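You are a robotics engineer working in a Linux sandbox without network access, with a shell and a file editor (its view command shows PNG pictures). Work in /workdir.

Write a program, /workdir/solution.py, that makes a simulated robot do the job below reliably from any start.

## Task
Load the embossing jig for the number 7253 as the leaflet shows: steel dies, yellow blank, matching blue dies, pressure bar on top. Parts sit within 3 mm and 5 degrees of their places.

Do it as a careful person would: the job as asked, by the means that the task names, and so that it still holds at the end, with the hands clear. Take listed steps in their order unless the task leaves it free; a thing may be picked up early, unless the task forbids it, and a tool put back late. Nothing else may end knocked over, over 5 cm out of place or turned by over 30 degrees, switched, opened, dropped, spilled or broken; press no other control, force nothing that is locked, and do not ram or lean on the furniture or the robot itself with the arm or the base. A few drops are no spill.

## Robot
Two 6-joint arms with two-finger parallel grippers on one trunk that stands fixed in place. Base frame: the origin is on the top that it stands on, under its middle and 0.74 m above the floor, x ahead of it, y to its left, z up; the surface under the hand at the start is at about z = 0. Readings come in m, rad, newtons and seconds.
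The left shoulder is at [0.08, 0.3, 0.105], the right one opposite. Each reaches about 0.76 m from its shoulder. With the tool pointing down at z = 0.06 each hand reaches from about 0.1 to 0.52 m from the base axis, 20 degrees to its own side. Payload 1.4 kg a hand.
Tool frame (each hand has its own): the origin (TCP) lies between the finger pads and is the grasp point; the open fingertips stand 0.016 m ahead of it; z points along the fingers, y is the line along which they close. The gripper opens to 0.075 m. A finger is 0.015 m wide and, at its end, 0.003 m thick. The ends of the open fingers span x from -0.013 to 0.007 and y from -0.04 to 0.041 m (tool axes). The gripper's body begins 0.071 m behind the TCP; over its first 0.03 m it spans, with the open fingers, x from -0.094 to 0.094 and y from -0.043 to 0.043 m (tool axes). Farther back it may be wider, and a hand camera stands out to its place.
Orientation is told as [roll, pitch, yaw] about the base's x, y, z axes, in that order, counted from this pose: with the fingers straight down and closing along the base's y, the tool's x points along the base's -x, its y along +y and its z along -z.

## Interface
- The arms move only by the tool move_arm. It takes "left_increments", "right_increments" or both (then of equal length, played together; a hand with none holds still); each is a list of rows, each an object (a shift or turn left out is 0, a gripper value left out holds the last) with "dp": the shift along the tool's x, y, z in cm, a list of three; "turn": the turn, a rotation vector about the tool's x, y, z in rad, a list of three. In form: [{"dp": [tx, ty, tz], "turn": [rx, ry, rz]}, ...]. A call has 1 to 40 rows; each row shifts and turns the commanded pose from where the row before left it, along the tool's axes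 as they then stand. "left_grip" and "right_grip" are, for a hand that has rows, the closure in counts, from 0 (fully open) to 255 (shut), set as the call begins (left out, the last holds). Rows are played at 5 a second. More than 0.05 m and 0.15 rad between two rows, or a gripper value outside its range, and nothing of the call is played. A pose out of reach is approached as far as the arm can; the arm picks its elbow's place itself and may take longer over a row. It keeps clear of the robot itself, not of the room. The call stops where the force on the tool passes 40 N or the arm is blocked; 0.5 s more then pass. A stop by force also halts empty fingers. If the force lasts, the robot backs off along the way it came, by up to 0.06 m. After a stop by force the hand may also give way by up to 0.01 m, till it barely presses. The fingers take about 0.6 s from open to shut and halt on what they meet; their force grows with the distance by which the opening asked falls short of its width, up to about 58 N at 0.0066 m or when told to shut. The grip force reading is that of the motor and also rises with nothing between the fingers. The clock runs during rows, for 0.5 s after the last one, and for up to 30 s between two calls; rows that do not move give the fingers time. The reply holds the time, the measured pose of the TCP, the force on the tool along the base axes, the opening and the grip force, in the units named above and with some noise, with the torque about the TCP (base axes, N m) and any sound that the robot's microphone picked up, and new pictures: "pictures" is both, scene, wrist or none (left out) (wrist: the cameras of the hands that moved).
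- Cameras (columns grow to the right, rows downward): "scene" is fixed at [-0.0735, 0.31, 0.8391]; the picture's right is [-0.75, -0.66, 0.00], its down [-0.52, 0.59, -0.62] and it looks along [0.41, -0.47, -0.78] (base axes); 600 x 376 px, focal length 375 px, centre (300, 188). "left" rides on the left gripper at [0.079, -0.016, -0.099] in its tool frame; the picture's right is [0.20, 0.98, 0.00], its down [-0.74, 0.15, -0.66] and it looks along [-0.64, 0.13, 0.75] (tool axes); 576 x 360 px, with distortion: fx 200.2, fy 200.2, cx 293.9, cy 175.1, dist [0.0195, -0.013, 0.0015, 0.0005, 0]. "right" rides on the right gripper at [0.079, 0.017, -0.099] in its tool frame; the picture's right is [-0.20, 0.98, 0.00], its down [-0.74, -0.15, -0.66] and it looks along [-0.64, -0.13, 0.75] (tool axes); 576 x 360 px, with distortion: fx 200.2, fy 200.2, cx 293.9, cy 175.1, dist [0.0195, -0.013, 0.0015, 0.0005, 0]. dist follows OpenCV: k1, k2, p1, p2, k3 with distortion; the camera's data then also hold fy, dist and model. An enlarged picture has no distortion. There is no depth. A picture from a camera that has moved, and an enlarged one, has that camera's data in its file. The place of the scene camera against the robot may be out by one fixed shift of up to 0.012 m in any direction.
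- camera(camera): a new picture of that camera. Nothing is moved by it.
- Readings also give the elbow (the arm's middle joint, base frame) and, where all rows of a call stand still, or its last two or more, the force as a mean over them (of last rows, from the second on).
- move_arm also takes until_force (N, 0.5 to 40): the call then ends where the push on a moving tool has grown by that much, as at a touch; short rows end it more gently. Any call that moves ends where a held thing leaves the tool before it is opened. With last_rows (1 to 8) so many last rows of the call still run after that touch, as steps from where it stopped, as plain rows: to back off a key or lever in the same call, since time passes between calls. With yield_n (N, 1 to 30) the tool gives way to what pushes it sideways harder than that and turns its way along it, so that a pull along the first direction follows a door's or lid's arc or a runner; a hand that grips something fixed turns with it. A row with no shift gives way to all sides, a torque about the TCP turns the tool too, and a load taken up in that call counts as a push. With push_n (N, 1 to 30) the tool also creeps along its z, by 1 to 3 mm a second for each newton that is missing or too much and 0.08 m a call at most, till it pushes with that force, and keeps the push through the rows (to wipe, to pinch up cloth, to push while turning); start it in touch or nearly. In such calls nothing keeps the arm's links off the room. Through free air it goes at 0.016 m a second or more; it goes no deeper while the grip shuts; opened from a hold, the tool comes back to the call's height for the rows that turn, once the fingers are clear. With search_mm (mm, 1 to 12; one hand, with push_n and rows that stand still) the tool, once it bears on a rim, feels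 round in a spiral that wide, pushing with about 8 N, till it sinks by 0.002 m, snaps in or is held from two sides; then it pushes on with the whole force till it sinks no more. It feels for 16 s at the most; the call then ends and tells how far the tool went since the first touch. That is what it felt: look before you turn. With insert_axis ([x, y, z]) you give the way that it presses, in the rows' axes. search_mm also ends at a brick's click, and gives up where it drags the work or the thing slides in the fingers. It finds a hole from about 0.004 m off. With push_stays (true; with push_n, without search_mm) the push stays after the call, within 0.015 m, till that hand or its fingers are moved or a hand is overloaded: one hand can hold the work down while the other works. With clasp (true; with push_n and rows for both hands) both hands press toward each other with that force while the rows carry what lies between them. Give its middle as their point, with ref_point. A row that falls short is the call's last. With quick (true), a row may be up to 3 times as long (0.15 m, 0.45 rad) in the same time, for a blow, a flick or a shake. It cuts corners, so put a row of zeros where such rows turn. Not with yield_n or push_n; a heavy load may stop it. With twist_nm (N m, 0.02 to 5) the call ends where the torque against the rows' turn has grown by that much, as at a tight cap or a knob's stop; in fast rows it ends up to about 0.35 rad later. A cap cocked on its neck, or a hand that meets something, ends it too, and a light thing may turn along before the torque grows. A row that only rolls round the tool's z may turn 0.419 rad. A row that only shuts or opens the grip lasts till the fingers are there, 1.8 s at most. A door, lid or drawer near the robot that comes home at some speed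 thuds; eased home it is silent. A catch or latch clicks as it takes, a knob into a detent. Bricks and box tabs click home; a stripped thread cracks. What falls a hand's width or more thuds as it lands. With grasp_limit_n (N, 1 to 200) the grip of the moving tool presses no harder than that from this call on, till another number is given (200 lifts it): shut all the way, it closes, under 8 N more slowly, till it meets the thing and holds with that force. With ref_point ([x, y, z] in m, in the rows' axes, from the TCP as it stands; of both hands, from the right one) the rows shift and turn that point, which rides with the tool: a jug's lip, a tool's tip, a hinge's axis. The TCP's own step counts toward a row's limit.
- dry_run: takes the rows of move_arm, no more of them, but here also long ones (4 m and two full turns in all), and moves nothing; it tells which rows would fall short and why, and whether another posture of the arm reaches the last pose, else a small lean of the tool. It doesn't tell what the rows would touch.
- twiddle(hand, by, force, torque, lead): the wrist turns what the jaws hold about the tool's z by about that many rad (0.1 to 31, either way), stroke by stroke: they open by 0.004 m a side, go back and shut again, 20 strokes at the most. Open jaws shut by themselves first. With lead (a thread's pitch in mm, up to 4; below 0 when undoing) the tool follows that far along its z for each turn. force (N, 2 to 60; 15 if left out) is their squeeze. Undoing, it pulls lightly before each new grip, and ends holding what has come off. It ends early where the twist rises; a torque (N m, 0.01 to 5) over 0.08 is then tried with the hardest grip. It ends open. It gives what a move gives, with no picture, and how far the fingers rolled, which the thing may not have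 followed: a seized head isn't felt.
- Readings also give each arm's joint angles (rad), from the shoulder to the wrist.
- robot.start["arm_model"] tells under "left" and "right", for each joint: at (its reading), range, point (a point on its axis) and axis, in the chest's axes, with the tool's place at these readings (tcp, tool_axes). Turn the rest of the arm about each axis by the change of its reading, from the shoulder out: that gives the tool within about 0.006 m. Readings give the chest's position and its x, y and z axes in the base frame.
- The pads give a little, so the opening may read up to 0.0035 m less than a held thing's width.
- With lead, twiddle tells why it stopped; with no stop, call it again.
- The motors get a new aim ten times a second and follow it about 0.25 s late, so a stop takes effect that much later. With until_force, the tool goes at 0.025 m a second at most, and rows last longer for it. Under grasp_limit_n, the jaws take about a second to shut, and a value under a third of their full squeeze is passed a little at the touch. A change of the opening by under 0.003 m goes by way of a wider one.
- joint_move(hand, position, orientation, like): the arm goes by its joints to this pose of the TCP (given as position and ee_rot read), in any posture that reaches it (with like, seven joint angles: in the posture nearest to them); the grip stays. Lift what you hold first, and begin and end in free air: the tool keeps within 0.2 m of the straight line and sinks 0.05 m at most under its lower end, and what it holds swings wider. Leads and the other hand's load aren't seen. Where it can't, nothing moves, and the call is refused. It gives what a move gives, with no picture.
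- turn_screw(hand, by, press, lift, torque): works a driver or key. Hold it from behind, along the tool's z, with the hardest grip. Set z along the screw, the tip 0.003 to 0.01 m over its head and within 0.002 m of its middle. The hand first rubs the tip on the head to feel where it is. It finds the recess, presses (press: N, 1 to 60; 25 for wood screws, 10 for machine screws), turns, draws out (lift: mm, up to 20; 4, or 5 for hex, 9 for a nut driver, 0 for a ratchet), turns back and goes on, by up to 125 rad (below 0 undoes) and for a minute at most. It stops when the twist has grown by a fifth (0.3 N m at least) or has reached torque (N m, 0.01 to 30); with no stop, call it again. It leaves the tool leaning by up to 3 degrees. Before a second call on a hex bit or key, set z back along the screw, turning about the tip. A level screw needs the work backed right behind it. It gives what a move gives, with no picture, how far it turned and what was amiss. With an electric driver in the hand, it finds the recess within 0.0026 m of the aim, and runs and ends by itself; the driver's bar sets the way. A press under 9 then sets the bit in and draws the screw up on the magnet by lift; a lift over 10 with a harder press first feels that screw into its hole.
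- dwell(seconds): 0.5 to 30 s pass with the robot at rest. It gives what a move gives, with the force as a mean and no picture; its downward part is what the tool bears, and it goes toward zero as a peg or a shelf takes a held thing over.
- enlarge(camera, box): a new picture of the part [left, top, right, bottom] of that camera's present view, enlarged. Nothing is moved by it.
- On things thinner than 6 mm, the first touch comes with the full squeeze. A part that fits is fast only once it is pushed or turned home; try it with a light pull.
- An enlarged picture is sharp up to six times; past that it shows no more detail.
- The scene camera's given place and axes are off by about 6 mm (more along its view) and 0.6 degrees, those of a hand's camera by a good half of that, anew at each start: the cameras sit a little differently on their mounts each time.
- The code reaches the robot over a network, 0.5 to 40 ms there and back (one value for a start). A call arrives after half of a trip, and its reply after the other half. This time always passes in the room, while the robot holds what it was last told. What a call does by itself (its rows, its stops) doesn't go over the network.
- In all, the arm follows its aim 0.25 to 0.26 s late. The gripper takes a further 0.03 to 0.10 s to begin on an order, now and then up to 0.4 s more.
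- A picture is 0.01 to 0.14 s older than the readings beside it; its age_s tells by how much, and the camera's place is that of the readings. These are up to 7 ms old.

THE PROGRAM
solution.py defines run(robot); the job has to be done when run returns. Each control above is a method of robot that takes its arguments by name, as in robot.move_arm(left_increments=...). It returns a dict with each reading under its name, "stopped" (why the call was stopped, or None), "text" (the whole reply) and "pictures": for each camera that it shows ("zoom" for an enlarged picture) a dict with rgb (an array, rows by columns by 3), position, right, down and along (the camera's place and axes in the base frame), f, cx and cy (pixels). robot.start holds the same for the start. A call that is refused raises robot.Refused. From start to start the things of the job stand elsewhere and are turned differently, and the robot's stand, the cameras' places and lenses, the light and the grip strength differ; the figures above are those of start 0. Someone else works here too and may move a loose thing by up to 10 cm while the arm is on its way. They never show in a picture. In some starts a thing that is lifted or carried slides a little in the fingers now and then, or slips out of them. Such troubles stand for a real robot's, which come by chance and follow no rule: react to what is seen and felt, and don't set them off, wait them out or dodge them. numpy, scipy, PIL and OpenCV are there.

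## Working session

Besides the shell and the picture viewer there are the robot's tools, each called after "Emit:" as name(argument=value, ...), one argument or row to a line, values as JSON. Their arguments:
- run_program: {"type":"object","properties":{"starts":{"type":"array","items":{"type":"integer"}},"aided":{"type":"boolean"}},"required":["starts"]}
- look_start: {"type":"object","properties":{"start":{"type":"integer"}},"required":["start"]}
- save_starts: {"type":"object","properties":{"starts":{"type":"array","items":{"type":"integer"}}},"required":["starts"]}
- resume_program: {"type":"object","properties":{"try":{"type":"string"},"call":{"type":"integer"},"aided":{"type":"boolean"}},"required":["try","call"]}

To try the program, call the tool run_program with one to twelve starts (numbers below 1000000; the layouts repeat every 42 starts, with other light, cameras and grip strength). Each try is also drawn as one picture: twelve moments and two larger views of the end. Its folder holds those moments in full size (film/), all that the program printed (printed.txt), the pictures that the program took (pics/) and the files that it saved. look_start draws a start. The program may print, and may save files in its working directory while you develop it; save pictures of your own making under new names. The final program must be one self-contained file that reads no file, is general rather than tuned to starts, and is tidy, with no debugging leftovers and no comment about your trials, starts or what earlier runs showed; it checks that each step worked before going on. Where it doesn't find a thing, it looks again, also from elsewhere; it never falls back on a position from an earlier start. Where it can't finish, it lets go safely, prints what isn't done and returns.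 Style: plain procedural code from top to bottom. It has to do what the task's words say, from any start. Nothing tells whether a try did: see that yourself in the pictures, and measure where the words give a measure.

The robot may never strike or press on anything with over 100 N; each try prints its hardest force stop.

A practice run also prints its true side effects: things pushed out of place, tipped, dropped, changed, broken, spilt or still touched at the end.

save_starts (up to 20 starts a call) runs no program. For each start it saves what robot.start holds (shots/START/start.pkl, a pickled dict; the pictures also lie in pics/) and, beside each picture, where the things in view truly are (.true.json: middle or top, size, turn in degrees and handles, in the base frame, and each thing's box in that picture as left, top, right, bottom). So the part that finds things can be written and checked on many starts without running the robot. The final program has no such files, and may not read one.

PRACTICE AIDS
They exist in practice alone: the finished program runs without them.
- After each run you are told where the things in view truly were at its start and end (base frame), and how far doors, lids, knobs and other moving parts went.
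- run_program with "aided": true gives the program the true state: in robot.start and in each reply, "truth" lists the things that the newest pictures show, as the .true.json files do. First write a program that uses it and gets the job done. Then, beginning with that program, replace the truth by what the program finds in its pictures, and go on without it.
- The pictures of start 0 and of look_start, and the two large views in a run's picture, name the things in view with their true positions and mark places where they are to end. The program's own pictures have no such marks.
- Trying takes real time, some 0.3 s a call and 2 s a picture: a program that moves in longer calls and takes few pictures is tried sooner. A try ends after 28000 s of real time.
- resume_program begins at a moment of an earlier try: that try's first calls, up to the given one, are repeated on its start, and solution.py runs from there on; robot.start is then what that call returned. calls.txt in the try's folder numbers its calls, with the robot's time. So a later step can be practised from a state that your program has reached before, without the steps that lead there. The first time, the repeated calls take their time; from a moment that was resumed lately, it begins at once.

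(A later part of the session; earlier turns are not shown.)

```bash
cd /workdir/dev; cat src/d_plan.py
```

```text
# ---------------------------------------------------------------- keeping clear

CELL = 0.004
FLOOR = ground((0.4, 0), (0.6, 1.0), CELL, 0)
GRIPPER = np.array([*product(np.linspace(-0.094, 0.03, 9), np.linspace(-0.045, 0.045, 7), [-0.071]),
                    *product((0.048, 0.064, 0.08, 0.096), np.linspace(-0.034, 0.034, 5), [-0.083])])
WRIST_MOTOR = np.array([*product((-0.1, -0.065), (-0.03, 0, 0.03), (-0.03, 0.03))])


def cells(points):
    return np.clip(np.round((points[..., :2] - FLOOR[0, 0, :2]) / CELL).astype(np.int32), 0,
                   np.array(FLOOR.shape[1::-1], np.int32) - 1)


def stamp(heights, points, height):
    area = cv2.fillConvexPoly(np.zeros(heights.shape, np.uint8), cv2.convexHull(cells(points)), 1) > 0
    heights[area] = np.maximum(heights[area], height)


def map_floor(bot, views):
    """The heights of all that is not part of the job: low things, the white leaflet, the wall behind the table."""
    table, white = (np.max([cv2.morphologyEx(np.uint8(overhead(view, view.maps[colour], FLOOR) > 0.5),
                                             cv2.MORPH_OPEN, disc(least)) for view in views], 0)
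                    for colour, least in (('table', 7), ('white', 1)))
    for name, frame in bot.things.items():
        stamp(table, apply(frame, corners(name, 0.014)), 1)
    other = cv2.morphologyEx(1 - table, cv2.MORPH_OPEN, disc(5))
    sheet = cv2.morphologyEx(other & white, cv2.MORPH_CLOSE, disc(13)) & other & (FLOOR[..., 0] > 0.2)
    sheet = cv2.dilate(cv2.morphologyEx(sheet, cv2.MORPH_OPEN, disc(23)), disc(61)) & other
    depth = CELL * cv2.distanceTransform(cv2.morphologyEx(sheet, cv2.MORPH_OPEN, disc(15)), cv2.DIST_L2, 3)
    bot.floor = np.float32(np.maximum(0.028 * other, np.minimum(3 * depth, 0.27)))
    labels = cv2.connectedComponents(table)[1]
    top = np.zeros(table.shape)
    stamp(top, FLOOR[labels == 1 + np.bincount(labels.ravel())[1:].argmax()], 1)
    bot.floor[np.maximum.accumulate(top, axis=1) > top] = 1
    for place, radius, height in ((BASE['left'], 0.04, 0.15), (BASE['right'], 0.04, 0.15), (np.zeros(3), 0.03, 0.6)):
        bot.floor[np.linalg.norm(FLOOR[..., :2] - place[:2], axis=2) < radius] = height


def obstacles(bot, without, margin):
    """A map of the heights of all things but these, each widened by the margin."""
    heights = bot.floor.copy()
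    frames = {name: frame for name, frame in bot.things.items() if name not in without}
    if 'jig' in frames:
        frames.update({name: frames['jig'] @ seat for name, seat in bot.loaded.items()})
        for x, y, radius, _, top in PINS:
            stamp(heights, apply(frames['jig'], np.c_[rectangle(radius, radius) + [x, y], np.zeros(4)]), FEET + top)
    for name, frame in frames.items():
        box = apply(frame, corners(name))
        stamp(heights, box, box[:, 2].max() + RELIEF)
    return cv2.dilate(heights, disc(2 * round(margin / CELL) + 1))


def finger_points(width):
    sections = [(0.013, -0.006, 0.003, 0.003), (0.0, -0.013, 0.009, 0.007), (-0.02, -0.02, 0.015, 0.014),
                (-0.045, -0.035, 0.022, 0.025)]
    return [(x, side * (width / 2 + y), z) for z, back, front, thick in sections
            for side in (-1, 1) for x in (back, (back + front) / 2, front) for y in (0, thick)]


def hand_points(hand, tool, width):
    """Points on the fingers, the gripper's body, the camera and the motor that stands out from the wrist."""
    wrist = forward(hand, joints_for(hand, tool) * [1, 1, 1, 1, 0, 0])
    return np.vstack([apply(tool, finger_points(width)), apply(tool, GRIPPER), apply(wrist, WRIST_MOTOR - TOOL)])


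def part_points(name):
    width, length, _ = SIZE[kind_of(name)]
    return np.vstack([*ground((0, 0), (width / 2, length / 2), min(width / 4, 0.009), 0), corners(name)])


def value_at(image, points):
    at = cells(points)
    return image[at[..., 1], at[..., 0]]


def clearance(heights, points):
    return (points[:, 2] - value_at(heights, points)).min()


def within_reach(bot, hand, frame):
    """The pose, drawn toward the arm's base as far as it takes."""
    for pull in np.arange(0, 0.2, 0.005):
        nearer = at_radius(hand, frame, radius_of(hand, frame) - pull)
        if leeway(bot, hand, nearer) > 0.03:
            return nearer
    return frame


def levelled(tool, held):
    """The tool's pose, tilted so that the part that it holds is level."""
    up = (tool @ held)[:3, 2]
    return pose(rotation(unit(np.cross(up, [0, 0, 1])) * np.arccos(np.clip(up[2], -1, 1))) @ tool[:3, :3], tool[:3, 3])


def upper_hull(values):
    hull = []
    for i, value in enumerate(values):
        while len(hull) > 1 and ((values[hull[-1]] - values[hull[-2]]) * (i - hull[-2])
                                 <= (value - values[hull[-2]]) * (hull[-1] - hull[-2])):
            hull.pop()
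        hull.append(i)
    return np.interp(np.arange(len(values)), hull, values[hull])


def by_joints(hand, first, last):
    count = 2 + int(np.max(abs(last - first) * [25, 25, 25, 15, 15, 10]))
    return [forward(hand, first + s * (last - first)) for s in np.linspace(0, 1, count)]


def route(bot, hand, start, goal, width, name=None, held=None):
    """Poses that take the hand, and a part held level, over the obstacles and no higher; None if there is no way."""
    load = np.zeros((0, 3)) if name is None else apply(held, part_points(name))
    swing = by_joints(hand, joints_for(hand, start), joints_for(hand, goal))
    if name is not None and tilt_of(goal @ held) < 0.1:
        swing = [levelled(frame, held) for frame in swing]
    spare = min(0.012, leeway(bot, hand, start) - 0.004)
    for margin, aside in ((0.02, 0.012), (0.012, 0.008), (0.005, 0.004)):
        heights = obstacles(bot, [name], aside)
        for widest in (1.0, 0.48, 0.42, 0.36, 0.3, 0.24):
            arc = [at_radius(hand, frame, np.clip(radius_of(hand, frame), 0.17, widest)) for frame in swing]
            path = [start] + between(start, arc[0], 0.012, 0.1) + arc[1:] + between(arc[-1], goal, 0.012, 0.1)
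            z = np.array([frame[2, 3] for frame in path])
            lowest = z + margin - [clearance(heights, np.vstack([hand_points(hand, frame, width), apply(frame, load)]))
                                   for frame in path]
            lifts = np.maximum(upper_hull(lowest) - z, 0)
            path = [raised(frame, lift) for frame, lift in zip(path, lifts)]
            if max(lifts[0], lifts[-1]) < 0.07 and all(leeway(bot, hand, frame) > spare for frame in path[1:]):
                return path + [goal]
    return None


def thinned(path, step):
    """The path with poses about a step apart, slower and with a halt at either end."""
    kept = [path[0], path[0]]
    for i, frame in enumerate(path[1:-2], 1):
        stride = step * min(1, 0.3 + 0.15 * min(i, len(path) - 2 - i))
        if distance(kept[-1], frame) > stride or np.linalg.norm(turn_of(inverse(kept[-1]) @ frame)) > 3.5 * stride:
            kept.append(frame)
    return kept + [path[-2], path[-2], path[-1]]


def clear_of_robot(bot, hand, paths, spare):
    """Whether the robot itself lets the arm follow these paths, with so much to spare near its bases and trunk."""
    if bot.arms[hand].adrift:
        anchor(bot, hand)
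    poses = [bot.arms[hand].command]
    for frame in [path[i] for path in paths for i in np.unique(np.linspace(0, len(path) - 1, 20).astype(int))]:
        toward = min([(post - frame[:3, 3]) * [1, 1, 0] for post in (*BASE.values(), np.zeros(3))], key=np.linalg.norm)
        inward = min(spare, 0.2 * distance(frame, paths[0][0]) - 0.004) * (np.linalg.norm(toward) < 0.17)
        if radius_of(hand, frame) < 0.5:
            poses.append(forward(hand, motor_joints(bot, hand, shifted(frame, inward * unit(toward)))))
    rows = [row_to(a, b) for a, b in zip(poses, poses[1:])]
    return not rows or 'fall short' not in bot.robot.dry_run(**{hand + '_increments': rows})['text']


def drawn_in(base, roll=0.0):
    """A high posture close to the arm's base."""
    return np.array([base, -0.45, 1.75, 1.45, 0, roll])


def way_to(bot, hand, goal, width):
    """The route from where the hand is, with what it holds. A parked arm turns toward the goal before it reaches out."""
    load = (bot.held.name, bot.held.pose) if bot.held and bot.held.hand == hand else ()
    lead = [tool_pose(bot, hand)]
    if bot.arms[hand].parked:
        lead = by_joints(hand, joints_for(hand, lead[0]), drawn_in(joints_for(hand, goal)[0]))
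    path = route(bot, hand, lead[-1], goal, max(opening(bot, hand), width or 0), *load)
    return path and lead[:-1] + path


def travel(bot, hand, goal, width=None):
    path = way_to(bot, hand, goal, width)
    if path is None:
        raise Trouble(f'the {hand} arm has no clear way')
    bot.arms[hand].adrift |= abs(bot.arms[hand].trim).max() > 0.015
    move(bot, hand, thinned(path, 0.016 if bot.held else 0.022), width, step=0.04)


def swing_to(bot, hand, joints):
    """Goes to a posture high above all things by way of the joints; an empty hand opens."""
    start, width = read_joints(bot, hand), None if bot.held and bot.held.hand == hand else OPEN
    path = [start + s * (joints - start) for s in np.linspace(0, 1, 2 + int(8 * abs(joints - start).max()))]
    move(bot, hand, [true_pose(bot.model, hand, q) for q in path[1:]], width, step=0.04, rest=2)


def rise(bot, hand):
    """Draws the hand in and lifts it above all things."""
    if tool_pose(bot, hand)[2, 3] < 0.2 or radius_of(hand, tool_pose(bot, hand)) > 0.3:
        base, roll = read_joints(bot, hand)[[0, 5]]
        joints = drawn_in(base, np.clip(roll, -1.8, 1.8))
        if way_to(bot, hand, forward(hand, joints), None):
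            travel(bot, hand, forward(hand, joints))
        else:
            lift(bot, hand, 0.07)
            swing_to(bot, hand, joints)


def park(bot, hand):
    """Takes a hand out of the other one's way and view."""
    if not bot.arms[hand].parked:
        rise(bot, hand)
        swing_to(bot, hand, drawn_in(1.1 * SIDE[hand]))
        bot.arms[hand].parked = True


def other_hand(hand):
    return HANDS[1 - HANDS.index(hand)]


def nearer_hand(frame):
    return min(HANDS, key=lambda hand: radius_of(hand, frame))


# ---------------------------------------------------------------- choosing grasps and places

FINGERTIP, FINGERTIP_RADIUS, HOVER, FAR = np.array([-0.002, 0, 0.009]), 0.007, 0.016, 0.63


@lru_cache(None)
def grasps(kind, face):
    """The ways to hold a part that has this face up: the tool's pose in the part's frame and how wide it opens.

    The blank is held off its middle, so that the camera sees its end, and the bar tilted so that it sees a hole.
    A snug grasp opens less, for narrow places; a shallow one takes the blank from the bare table.
    """
    foot, (width, length, height) = stance(kind, face)
    die, shifts, found = kind in DIES, {'blank': [0.05], 'bar': [-0.004]}.get(kind, [0, 0.018]), []
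    for quarter, pitch, lean, skew, shift, snug, shallow in product(
            (1, 3, 0, 2) if die else (1, 3), (0, 10, -10, 20, -20, 28, 35, -35, 40, 44), (0, 6, -6, 12, -12),
            (0, 15, -15, 30, -30) if die else (0,), shifts, (0, 1), (0, 1) if kind == 'blank' else (0,)):
        across, aside = quarter % 2 == 1, shift - shifts[0]
        if (not across and (skew or aside or lean)) or ((snug or shallow) and (skew or lean)):
            continue
        span = width / np.cos(np.radians(skew)) + 0.02 * np.tan(np.radians(abs(skew))) if across else length
        wide, slant = min(span + (0.009 if snug else 0.013 if lean else 0.02), OPEN), np.sin(np.radians(abs(lean)))
        low = max(0.003, 0.0005 + slant * wide / 2, height / 2 - FINGERTIP_RADIUS) + 0.003 * snug
        if kind == 'blank':
            low = -0.001 if shallow else -0.005 - slant * span / 2
        heading = rz(quarter * np.pi / 2)
        axes = heading @ rz(np.radians(skew)) @ rx(np.radians(lean)) @ ry(-np.radians(pitch)) @ DOWN
        tool = foot @ pose(axes, heading @ [-shift, 0, low + FINGERTIP_RADIUS] - axes @ FINGERTIP)
        cost = ((pitch + 2) / 18) ** 2 + abs(lean) / 3 + abs(skew) / 6 + aside / 0.005 + 7 * snug
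        cost += (0 if across else 2) + (kind == 'bar') * 3 * ramp(pitch, 10, -10)
        found.append(SimpleNamespace(cost=cost, tool=tool, wide=wide, span=width if across else length, up=foot[:3, 2],
                                     shallow=shallow, spot=(quarter % 2 if die else quarter, skew, shift, snug),
                                     square=face == 3 and not (skew or aside or (lean and kind != 'blank'))))
    return found


def span_of(name, held):
    return SIZE[kind_of(name)][abs(held[1, :3]).argmax()]


def touching_down(name, held, frame):
    """A held part's pose, moved so that it is over the origin and that it or the fingers touch the table."""
    box, fingers = apply(frame, corners(name)), apply(frame @ inverse(held), finger_points(span_of(name, held)))
    return shifted(frame, -np.r_[box.mean(0)[:2], min(box[:, 2].min(), fingers[:, 2].min() - 0.002)])


def laying(name, held):
    """(cost, pose as it is let go, pose at rest) for putting a held part down with its top as far up as can be.

    A part that was found on its side is tilted till it falls flat; a die found upside down is stood on its side.
    """
    if name == 'bar' and abs(held[1, 2]) > 0.7:
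        return 0, touching_down(name, held, pose(ry(0.7 * np.sign(held[2, 0])))), np.eye(4)
    for cost, face, slack in ((0, 3, 0.87), (15, 1, 0.28), (15, -1, 0.28), (30, -3, 0.3), (30, 2, 0.1), (30, -2, 0.1)):
        rest = inverse(stance(name, face)[0])
        tool = rest @ inverse(held)
        pitch = np.arctan2(tool[2, 0], -tool[2, 2])
        excess = pitch - np.clip(pitch, -0.72, 0.72)
        if abs(tool[2, 1]) < 0.4 and abs(excess) < slack:
            cost += 8 * abs(excess) * (1 + 4 * (face != 3))
            return cost, touching_down(name, held, tool @ pose(ry(-excess)) @ held), rest
    return 60, np.eye(4), np.eye(4)


def tops_for(name):
    """The heights at which a part passes the tops of posts or pins on its way down."""
    return {'bar': [POST_TOP], 'blank': [POST_TOP, PIN_TOP]}.get(name, [PIN_TOP])


def in_jig(name, slot, held):
    """The tool's pose in the jig's frame that seats the part. The blank goes in with the fingertips level."""
    if name == 'blank':
        lean = np.arctan2(held[1, 2], held[1, 0])
        lean = lean - np.pi * round(lean / np.pi)
        slot = raised(slot, SIZE['blank'][0] / 2 * abs(np.sin(lean))) @ pose(ry(lean))
    return slot @ inverse(held)


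def slot_for(bot, hand, name, held, spare=0.04):
    """(cost, slot) for the best way to put a part that is held so into the jig, or None."""
    options = []
    for slot in slots(name):
        seated = in_jig(name, slot, held)
        if abs(seated[0 if kind_of(name) in DIES else 1, 1]) < 0.97 or seated[2, 2] > -np.cos(0.53):
            continue
        tool = bot.things['jig'] @ seated
        hover = raised(tool, tops_for(name)[0] - slot[2, 3] + HOVER)
        room, points = min(leeway(bot, hand, tool), leeway(bot, hand, hover)), hand_points(hand, tool, 0.04)
        if room > spare and clearance(bot.floor, points) > 0.005:
            stretch = ramp(motor_joints(bot, hand, hover)[2], 0.9, 0.65)
            cramped = ramp(radius_of(hand, tool), 0.2, 0.12) + 4 * ramp(base_gap(points), 0.04, 0.01)
            options.append((0.1 / room + 6 * stretch + 2 * cramped, slot))
    return min(options, key=lambda option: option[0], default=None)


def base_gap(points):
    """How far these points keep from the room that the robot guards round each arm's base: a column on a plate."""
    x, y, z = np.vstack([points - base * [1, 1, 0] for base in BASE.values()]).T
    column, plate = [np.hypot(x, y) - 0.066, z - 0.115], [abs(x - 0.015) - 0.03, abs(y) - 0.108, z - 0.055]
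    return min(np.max(column, 0).min(), np.max(plate, 0).min())


def pick_cost(bot, hand, name, frame, grasp, heights):
    """What it costs to take a part at this pose with this grasp, or None where that can't be done."""
    tool = frame @ grasp.tool
    room = leeway(bot, hand, tool)
    if room < 0.025 or leeway(bot, hand, raised(tool, 0.022)) < 0.015:
        return None
    if name == 'blank' and grasp.shallow != (apply(frame, grasp.tool[:3, 3] * [1, 1, 0])[2] < 0.007):
        return None
    points = hand_points(hand, tool, grasp.wide)
    overlap = np.maximum(value_at(heights, points) - points[:, 2] - 0.002 * (points[:, 2] < 0.02), 0)
    if overlap.max() > 0.03:
        return None
    used = bot.tried.count((name, hand, id(grasp)))
    cramped = 40 * ramp(base_gap(points), 0.025, -0.015)
    return (grasp.cost + 0.05 / room + 2 * ramp(radius_of(hand, tool), 0.2, 0.12) + cramped + 3 * used
            + (20 + 500 * overlap.max() + 200 * overlap.sum() if overlap.any() else 0))


def direct_grasps(bot, name):
    """(cost, hand, grasp, slot) for the grasps with which a hand can put the part into the jig."""
    found = []
    for hand, grasp in product(HANDS, grasps(kind_of(name), 3)):
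        place = slot_for(bot, hand, name, inverse(grasp.tool)) if grasp.square else None
        if place:
            found.append((place[0], hand, grasp, place[1]))
    return found


def resting_places(bot, hand, name, held):
    """Free places on the table for a held part, best first by how well it can be taken from there to the jig."""
    wide, near = obstacles(bot, [name], 0.022), obstacles(bot, [name], 0.004)
    _, tilted, rest = laying(name, held)
    onward = direct_grasps(bot, name) if face_up(rest) == 3 else [
        (laying(name, inverse(grasp.tool))[0], arm, grasp, None)
        for arm, grasp in product(HANDS, grasps(kind_of(name), face_up(rest)))]
    onward.sort(key=lambda way: way[0] + way[2].cost)
    onward = [way for arm in HANDS for way in [way for way in onward if way[1] == arm][:6]]
    footprint, hold, places = part_points(name), tilted @ inverse(held), []
    width = span_of(name, held) + 0.026 * (1 - abs(hold[2, 1]))
    for x, y, yaw in product(np.arange(0.14, 0.58, 0.03), np.arange(-0.6, 0.61, 0.03), np.arange(12) * np.pi / 6):
        frame = lying(x, y, 0, yaw)
        tool = frame @ hold
        if not 0.2 < radius_of(hand, frame) < 0.56 or clearance(wide, apply(frame, footprint)) < 0:
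            continue
        if leeway(bot, hand, raised(tool, 0.04)) < 0.06 or leeway(bot, hand, tool) < 0.06:
            continue
        if clearance(near, hand_points(hand, raised(tool, 0.004), width)) < 0:
            continue
        costs = [(cost, pick_cost(bot, arm, name, frame @ rest, grasp, near)) for cost, arm, grasp, _ in onward
                 if radius_of(arm, frame) < 0.58]
        cost = min([a + b for a, b in costs if b is not None], default=90)
        places.append((cost + 3 * distance(frame, bot.things[name]) + 2 * distance(frame, bot.things['jig']), frame))
    return [frame for _, frame in sorted(places, key=lambda place: place[0])]


def over_slot(bot, name, slot, held, height=None):
    """The tool's pose that holds the part over its slot at a height in the jig's frame, or clear of the pins."""
    height = tops_for(name)[0] + HOVER if height is None else height
    return raised(bot.things['jig'] @ in_jig(name, slot, held), height - slot[2, 3])


def viewpoint(bot, hand, name, grasp):
    """A pose above a grasp from which the camera sees the whole part."""
    tool = raised(bot.things[name] @ grasp.tool, 0.04 if kind_of(name) in DIES else 0.07)
    if kind_of(name) not in DIES:
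        ahead = unit(tool[:3, 0] * [1, 1, 0])
        beyond = apply(inverse(tool) @ bot.things[name], corners(name))[:, 0].max() - 0.04
        tool = shifted(tool, ahead * max(beyond, 0) / (ahead @ tool[:3, 0]))
    gap = clearance(obstacles(bot, [], 0.008), hand_points(hand, tool, grasp.wide))
    return within_reach(bot, hand, raised(tool, np.clip(0.01 - gap, 0, 0.04)))


def choose_grasp(bot, name):
    """(hand, grasp) to take a part straight on to the jig if that is easy, else by way of the table; or None."""
    frame, heights, options = bot.things[name], obstacles(bot, [name], 0.004), []
    direct = {(hand, id(grasp)): (cost, slot) for cost, hand, grasp, slot in direct_grasps(bot, name)}
    for hand, grasp in product(HANDS, grasps(kind_of(name), face_up(frame))):
        cost = pick_cost(bot, hand, name, frame, grasp, heights) if radius_of(hand, frame) < 0.75 else None
        if cost is not None:
            detour = (40 if name == 'blank' else 6) + laying(name, inverse(grasp.tool))[0]
            onward, slot = direct.get((hand, id(grasp)), (detour, None))
            options.append((cost + onward, hand, grasp, slot))
    doubtful = []
    for _, hand, grasp, slot in sorted(options, key=lambda option: option[0])[:30]:
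        tool, held = frame @ grasp.tool, inverse(grasp.tool)
        path = way_to(bot, hand, viewpoint(bot, hand, name, grasp), grasp.wide)
        paths = [path and path + [tool]]
        if path and slot is not None:
            path = route(bot, hand, within_reach(bot, hand, raised(tool, 0.04)), over_slot(bot, name, slot, held),
                         grasp.span, name, held)
            paths.append(path and path + [over_slot(bot, name, slot, held, slot[2, 3])])
        if all(paths):
            park(bot, other_hand(hand))
            if clear_of_robot(bot, hand, paths, 0.012):
                return hand, grasp
            doubtful.append((hand, grasp, paths))
    for spare, (hand, grasp, paths) in product((0.004, -0.004, -0.015), doubtful):
        if bot.arms[other_hand(hand)].parked and clear_of_robot(bot, hand, paths, spare):
            return hand, grasp
    return None


def pushing(hand, point, roll, tilt):
    """The pose of a tool that leans out from the arm's base, with its shut fingertips low and through this point."""
    axes = rz(np.arctan2(*(point - BASE[hand])[1::-1])) @ ry(-tilt) @ rz(roll) @ DOWN
    return pose(axes, point - axes @ [0, 0, 0.016 - (point[2] - 0.006) / np.cos(tilt)])


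def stroke_for(bot, hand, touch, way, length, back, heights):
    """The tool's poses for a push that begins a little way back from the point of touch, or None."""
    for tilt, roll in product(np.arange(0.1, 1.1, 0.03), (1.5, -1.5)):
        first = pushing(hand, touch - back * way, roll, tilt)
        if leeway(bot, hand, at_radius(hand, raised(first, 0.02), radius_of(hand, first) + 0.004)) > 0.04:
            stroke = [pushing(hand, touch + s * way, roll, tilt) for s in np.arange(-back, length + 0.004, 0.008)]
            points = np.vstack([hand_points(hand, tool, 0) for tool in stroke[::2] + stroke[-1:]])
            points[points[:, 2] > 0.018, 2] -= 0.005
            if clearance(heights, points) > 0 and all(leeway(bot, hand, tool) > 0.04 for tool in stroke):
                return stroke
    return None


def pushes_from(bot, hand, name, frame, heights):
    """(shift, stroke) for the pushes on a long side of a die, aimed a little ahead of its middle."""
    foot, width = foot_of(name, frame), stance(name, face_up(frame))[1][0]
    for side, slant, length in product((-1, 1), np.radians([0, 15, -15, 30, -30]), (0.03, 0.06)):
        way = foot[:3, :3] @ [-side * np.cos(slant), np.sin(slant), 0]
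        swept = np.vstack([apply(frame, part_points(name)) + s * length * way for s in np.linspace(0.2, 1, 9)])
        if value_at(heights, swept).max() == 0 and radius_of(hand, shifted(frame, length * way)) < max(FAR, radius_of(hand, frame)):
            touch = apply(foot, [side * (width / 2 + 0.006), -0.75 * width * np.tan(slant), 0.012])
            back = 0.012 + 0.016 * max(side * foot[:3, 0] @ unit(touch - BASE[hand]), 0)
            stroke = stroke_for(bot, hand, touch, way, length, back, heights)
            if stroke:
                yield length * way, stroke


def choose_push(bot, name):
    """(hand, stroke, shift) for the first of the pushes that take a die to where it is easy to grasp, or None."""
    start, heights = bot.things[name], obstacles(bot, [name], 0.004)
    hand = nearer_hand(start)
    plain, wide = [way for way in grasps(kind_of(name), face_up(start)) if way.cost < 5], obstacles(bot, [name], 0.01)
    queue, seen = [(0, 0, start, None)], []
    while queue and len(seen) < 30:
        _, count, frame, first = queue.pop(int(np.argmin([entry[0] for entry in queue])))
        if any(distance(frame, other) < 0.012 for other in seen):
            continue
        seen.append(frame)
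        if first and any((pick_cost(bot, hand, name, frame, grasp, wide) or 99) < 12 for grasp in plain):
            return first
        for shift, stroke in pushes_from(bot, hand, name, frame, heights):
            moved = shifted(frame, shift)
            if first or way_to(bot, hand, within_reach(bot, hand, raised(stroke[0], 0.03)), 0):
                queue.append((abs(radius_of(hand, moved) - 0.4) + 0.02 * count, count + 1, moved,
                              first or (hand, stroke, shift)))
    return None


def gap_to_jig(bot, name, frame):
    points = apply(inverse(bot.things['jig']) @ frame, part_points(name))
    return (abs(points[:, :2]) - np.divide(SIZE['jig'][:2], 2)).max(1).min()


def choose_drag(bot, name):
    """(hand, press, shift) to draw the blank or the bar from beside or under the jig, or None; a press is like a grasp."""
    frame, heights, shifts = bot.things[name], obstacles(bot, [name], 0.004), []
    points, (foot, size) = apply(frame, part_points(name)), stance(name, face_up(frame))
    points = points[value_at(heights, points) == 0]
    for angle, length in product(np.arange(16) * np.pi / 8, np.arange(0.02, 0.15, 0.015)):
        shift = length * rz(angle)[:, 0]
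        met = sum(np.count_nonzero(value_at(heights, points + s * shift)) for s in np.linspace(0, 1, 9))
        shifts.append((20 * length + met / 10 + 4 * ramp(gap_to_jig(bot, name, shifted(frame, shift)), 0.025, 0), shift))
    for (_, shift), along, pitch, hand, heading in product(
            sorted(shifts, key=lambda entry: entry[0])[:20], (0, 0.04, -0.04, 0.08, -0.08), (0.2, 0.6, -0.2),
            sorted(HANDS, key=lambda hand: radius_of(hand, frame)), (1, -1)):
        axes = rz(heading * np.pi / 2) @ ry(-pitch) @ DOWN
        press = SimpleNamespace(tool=foot @ pose(axes, [0, along, size[2] + FINGERTIP_RADIUS] - axes @ FINGERTIP), wide=OPEN)
        stroke = [shifted(frame @ press.tool, offset) for offset in ([0, 0, 0.03], 0, shift)]
        if all(leeway(bot, hand, tool) > 0.05 and clearance(heights, hand_points(hand, tool, 0)) > 0 for tool in stroke):
            view = viewpoint(bot, hand, name, press)
            if leeway(bot, hand, view) > 0.03 and way_to(bot, hand, view, OPEN):
                return hand, press, shift
    return None
```

```bash
cd /workdir/dev; cat src/e_job.py
```

```text
# ---------------------------------------------------------------- looking round

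ON_TABLE = [0.03, 0.03, 0.008, 0.02, 0.02, 0.3]
ANYHOW = [0.03, 0.03, 0.03, 0.08, 0.08, 0.3]
FALLEN = [0.02, 0.02, 0.02, 0.08, 0.08, 0.08]
TUMBLED = [0.03, 0.03, 0.02, 0.25, 0.25, 0.3]
# Rounds of a search: the side to which the hand is swung, the turns of the arm's base, the hand's pitch.
ROUNDS = [(1, (1.2, 0.65, 0.1, -0.45), -0.3), (-1, (0.6, 0.1, -0.4, -0.9), -0.5), (1, (1.6, 0.9, 0.35, -0.2), -0.6)]


def rest_height(name):
    return {'jig': FEET, 'blank': BATTEN}.get(name, 0.0)


def lookout(base, side, shoulder=-0.35, pitch=-0.3):
    """A high posture with the hand swung to one side so that its camera looks down."""
    return np.array([base, shoulder, np.pi + pitch - shoulder - 1.45, 1.45, -0.62 * side, 1.57 * side])


def find_mount(bot, hand):
    """Corrects the camera's place on the hand by where it sees the two fingertips."""
    arm, rays = bot.arms[hand], {}
    for base in (0.0, 0.4, -0.3, 0.7, 0.2, -0.5, 0.55):
        swing_to(bot, hand, lookout(base * SIDE[hand], SIDE[hand]))
        tips = {side: np.array([0.006, side * (opening(bot, hand) / 2 + 0.002), 0.013]) for side in (-1, 1)}
        tool = tool_pose(bot, hand)
        view = look(bot, hand, apply(tool, [tips[-1] - [0, 0.025, 0], tips[1] + [0, 0.025, 0]]))
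        for side, tip in tips.items():
            ray = fingertip(view, apply(tool, tip))
            if ray is not None:
                rays[side] = np.eye(3) - np.outer(*[arm.mount[:3, :3] @ ray] * 2)
        if len(rays) == 2:
            place = np.linalg.solve(sum(rays.values()), sum(rays[side] @ tips[side] for side in rays))
            if np.linalg.norm(place - arm.mount[:3, 3]) < 0.016:
                arm.mount = pose(arm.mount[:3, :3], place)
                return
            rays = {}
    print(f'The {hand} camera has not seen its fingertips; its place is taken as given.')


def screens_for(bot, name):
    """The parts that may stand between a camera and this thing."""
    screens = {other: frame for other, frame in bot.things.items() if other not in (name, 'jig')}
    if name != 'jig' and 'jig' in bot.things:
        screens.update({other: bot.things['jig'] @ seat for other, seat in bot.loaded.items() if other != name})
    return {other: frame for other, frame in screens.items()
            if name not in bot.things or distance(frame, bot.things[name]) < 0.3}


def hide_stripe(bot, views, name):
    """Keeps the jig's yellow stripe from being taken for a piece of the blank."""
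    for view in views if name == 'blank' and 'jig' in bot.things else []:
        cover(view, apply(bot.things['jig'], ground((0, -0.045), (0.1, 0.005), 0.005, SIZE['jig'][2]).reshape(-1, 3)))
        view.maps['yellow'] *= view.clear


def fit_thing(bot, views, name, guess, spread, doubt, pinned=False):
    hide_stripe(bot, views, name)
    return fit(views, name, guess, spread, doubt, bot.loaded if name == 'jig' else {}, screens_for(bot, name), pinned)


def fit_around(bot, views, name, guess, spread, doubt, rings=2):
    """Fits from the guess and, as long as the fit is poor, from places ever farther round it."""
    fits = []
    for x, y in sorted(product(range(-rings, rings + 1), repeat=2), key=np.linalg.norm):
        fits.append(fit_thing(bot, views, name, guess @ pose(place=[x * doubt, y * doubt, 0]), spread, doubt))
        if fits[-1].quality > 0.62:
            break
    return max(fits, key=lambda found: found.quality)


def laid_down(view, name, frame):
    """A pose seen from afar, moved along the line of sight to the height at which the thing lies."""
    foot, z = foot_of(name, frame)[:3, 3], rest_height(name)
    ray = foot + [0, 0, stance(name, face_up(frame))[1][2]] - view.pose[:3, 3]
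    return settled(name, shifted(frame, ray * (z - foot[2]) / ray[2]), z)


def identify(view, kind, spot):
    """The name of the die that lies near a spot and its fit, or None twice."""
    _, name, guess = best_match(view, [f'{kind} {digit}' for digit in NUMBER], pose(place=spot), 0.03, range(0, 360, 8))
    agreement, name, guess = read_digit(view, kind, fit([view], name, guess, ON_TABLE, 0.005).pose)
    found = fit([view], name, guess, ON_TABLE, 0.003) if agreement > 0.65 else None
    return (name, found) if found and found.quality > 0.4 else (None, None)


def is_level(name, frame, slack=1):
    """Whether a part at this pose lies level, with any face up, on the table or on its batten."""
    foot = foot_of(name, frame)
    return tilt_of(foot) < 0.06 * slack and foot[2, 3] < rest_height(name) + 0.008 * slack


def shows(view, name, found):
    """Whether a fit is that of this part. A die must show its digit the right way round, or none if it is hidden."""
    kind, side = kind_of(name), facing(name, apply(inverse(found.pose), view.pose[:3, 3]))
    if kind not in DIES:
        return found.quality > 0.5 and (name == 'blank' or found.ends > 0.3)
    agreement, seen, frame = read_digit(view, kind, found.pose)
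    if side == 0 or (side, kind) == (-1, 'steel'):
        return found.quality > 0.6 and agreement < 0.45
    return (found.quality > 0.42 and agreement > (0.65 if face_up(frame) == 3 else 0.55) and seen == name
            and np.allclose(frame, found.pose))


def search_near(bot, hand, name, place, reach):
    """Looks round a place for a part that may have fallen over, lean on something or lie on top of it."""
    kind, (x, y), wide = kind_of(name), place[:2], reach + SIZE[kind_of(name)][1] / 2
    view = look(bot, hand, np.array(list(product((x - wide, x + wide), (y - wide, y + wide), (0.02,)))))
    others = {other: frame for other, frame in screens_for(bot, name).items() if kind_of(other) == kind}
    guesses = (tumbled_dies(view, name, np.array([x, y, 0.025]), reach, others) if kind in DIES
               else tumbled_strips(view, name, place, reach))
    fits = [fit_thing(bot, [view], name, guess, TUMBLED, 0.005) for guess in guesses]
    for _ in range(3):
        fits = sorted((found for found in fits if found.quality > 0.35), key=merit, reverse=True)
        if not fits:
            return
        middle = fits[0].pose @ middle_of(name)
        close = look(bot, hand, apply(fits[0].pose, corners(name, 0.025)))
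        near = [distance(found.pose @ middle_of(name), middle) < 0.03 for found in fits]
        finer = [fit_thing(bot, [close], name, found.pose, TUMBLED, 0.004) for found in list(compress(fits, near))[:16]]
        for found in sorted(finer, key=merit, reverse=True):
            if -0.02 < foot_of(name, found.pose)[2, 3] < 0.09 and shows(close, name, found):
                far = distance(close.pose, found.pose) > 0.3 and is_level(name, found.pose, 2)
                bot.things[name] = laid_down(close, name, found.pose) if far else found.pose
                return
        fits = list(compress(fits, np.logical_not(near)))


def merit(found):
    return found.quality + 0.3 * found.ends


def scan(bot, camera, wanted):
    """Looks for those of the wanted things that are missing in what one camera sees now; returns that view."""
    wide = look(bot, camera)
    lost = [name for name in wanted if name != 'jig' and name in bot.traces and camera in HANDS]
    for name in lost:
        if name not in bot.things and visible(wide, apply(bot.traces[name], corners(name)), {}).mean() > 0.5:
            search_near(bot, camera, name, bot.traces[name][:3, 3], 0.1)
    missing = [name for name in wanted if name not in bot.things]
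    for name in [name for name in missing if name in ('jig', 'blank', 'bar')]:
        best = 0.6
        for guess in long_guesses(wide, name, rest_height(name)):
            close = look(bot, camera, apply(guess, corners(name, 0.025)))
            for flip in (0, np.pi) if name == 'jig' else (0,):
                found = fit_thing(bot, [close], name, guess @ pose(rz(flip)), ANYHOW, 0.012)
                if found.quality > best and (name != 'jig' or shows_stripe(close, found.pose)):
                    best, bot.things[name] = found.quality, laid_down(wide, name, found.pose)
    for kind in sorted({kind_of(name) for name in missing} & set(DIES)):
        for spot in die_spots(wide, kind):
            known = [frame[:3, 3] for name, frame in bot.things.items() if kind_of(name) in DIES]
            if any(np.linalg.norm(place[:2] - spot[:2]) < 0.035 for place in known) or is_dud(bot, spot):
                continue
            close = look(bot, camera, spot + np.array(list(product((-0.055, 0.055), (-0.055, 0.055), (0.01,)))))
            name, found = identify(close, kind, spot)
            if name and name not in bot.loaded:
                bot.things[name] = laid_down(close, name, found.pose)
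            else:
                bot.duds.append(spot)
                for name in lost:
                    if name not in bot.things and distance(bot.traces[name], pose(place=spot)) < 0.3:
                        search_near(bot, camera, name, spot, 0.025)
            if all(name in bot.things for name in missing if kind_of(name) == kind):
                break
    return wide


def is_dud(bot, spot):
    """Whether a spot is on the robot or has twice been looked at in vain."""
    on_robot = np.linalg.norm(spot) < 0.06 or (spot[0] < 0.1 and 0.17 < abs(spot[1]) < 0.43)
    return on_robot or sum(np.linalg.norm(dud - spot) < 0.025 for dud in bot.duds) > 1


def sweep(bot, wanted, thorough=False):
    """Looks over the table from above, hand after hand, and with the scene camera; returns the hands' views."""
    views = []
    for side, bases, pitch in ROUNDS:
        bot.duds = []
        for hand in HANDS:
            park(bot, other_hand(hand))
            rise(bot, hand)
            from_afar = {name: bot.things.pop(name) for name in wanted
                         if thorough and name in bot.things and radius_of(hand, bot.things[name]) + 0.15
                         < radius_of(other_hand(hand), bot.things[name])}
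            for base in bases:
                swing_to(bot, hand, lookout(base * SIDE[hand], side * SIDE[hand], pitch=pitch))
                views.append(scan(bot, hand, wanted))
                if not thorough and all(name in bot.things for name in wanted):
                    return views
            bot.things = {**from_afar, **bot.things}
        if not all(name in bot.things for name in wanted):
            scan(bot, 'scene', wanted)
        if all(name in bot.things for name in wanted):
            break
    return views


def aim_at(bot, hand, point, side, shoulder):
    """Swings the hand to a high posture from which its camera looks at a point."""
    options = []
    for base, pitch, tilt in product(np.arange(-1.0, 1.3, 0.1), (-0.25, -0.45, -0.65), (0.35, 0.6, 0.85)):
        joints = lookout(base * SIDE[hand], side * SIDE[hand], shoulder, pitch)
        joints[4] = np.sign(joints[4]) * tilt
        tool = forward(hand, joints)
        seen = apply(inverse(tool @ bot.arms[hand].mount), point)
        if tool[2, 3] > 0.3 and np.linalg.norm(tool[:2, 3]) > 0.17:
            options.append((np.linalg.norm(unit(seen) - [0, -0.33, 0.94]) + 0.5 * seen[2], tuple(joints)))
    swing_to(bot, hand, np.array(min(options)[1]))


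def look_from_above(bot, name, frame, side):
    """Looks for a thing at this pose with the nearer hand."""
    hand = nearer_hand(frame)
    park(bot, other_hand(hand))
    rise(bot, hand)
    aim_at(bot, hand, frame[:3, 3], side, 0.0)
    scan(bot, hand, [name])


def find(bot, name):
    """Seeks a missing thing from where the hands are, then over its last known place, then all over the table."""
    for hand in HANDS:
        if name not in bot.things and not bot.arms[hand].parked:
            scan(bot, hand, [name])
    for side in (1, -1):
        if name not in bot.things and name in bot.traces:
            look_from_above(bot, name, bot.traces[name], side)
    if name not in bot.things:
        scan(bot, 'scene', [name])
    if name not in bot.things:
        sweep(bot, [name])
    if name not in bot.things:
        raise Trouble(f'the {name} is nowhere to be seen')


def look_again(bot, name, side):
    """Measures a part anew, and cuts down the room that was left to the leaflet beside it."""
    frame = bot.things[name]
    near = (np.linalg.norm(FLOOR - frame[:3, 3], axis=2) < 0.2) & (FLOOR[..., 0] > 0.2)
    bot.floor[near & (0.03 < bot.floor) & (bot.floor < 0.28)] *= 0.8
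    forget(bot, name)
    look_from_above(bot, name, frame, side)


def calibrate(bot, hand):
    """Learns the arm's joint errors from views of the jig out of several high postures."""
    for side, shoulder in ((1, -0.45), (1, 0.15), (-1, 0.0), (-1, -0.45)):
        aim_at(bot, hand, bot.things['jig'][:3, 3], side, shoulder)
        known = bot.things['jig']
        guess = min(long_guesses(look(bot, hand), 'jig', FEET), key=lambda frame: distance(frame, known), default=known)
        guess = guess @ pose(rz(np.pi * (np.cos(yaw_of(guess) - yaw_of(known)) < 0)))
        close = look(bot, hand, apply(guess, corners('jig', 0.025)))
        found = fit_around(bot, [close], 'jig', best_match(close, ['jig'], guess, 0.04, range(-8, 9, 2))[2], ANYHOW, 0.012, 1)
        if found.quality > 0.6:
            bot.things['jig'] = learn(bot, hand, 'jig', found, FEET)
    park(bot, hand)


def survey(bot):
    """Finds the jig, calibrates both arms on it, then finds the parts and maps all else."""
    for hand in HANDS:
        rise(bot, hand)
        find_mount(bot, hand)
        park(bot, hand)
    find(bot, 'jig')
    for hand in HANDS:
        calibrate(bot, hand)
    map_floor(bot, sweep(bot, ORDER, thorough=True))
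    return True
```

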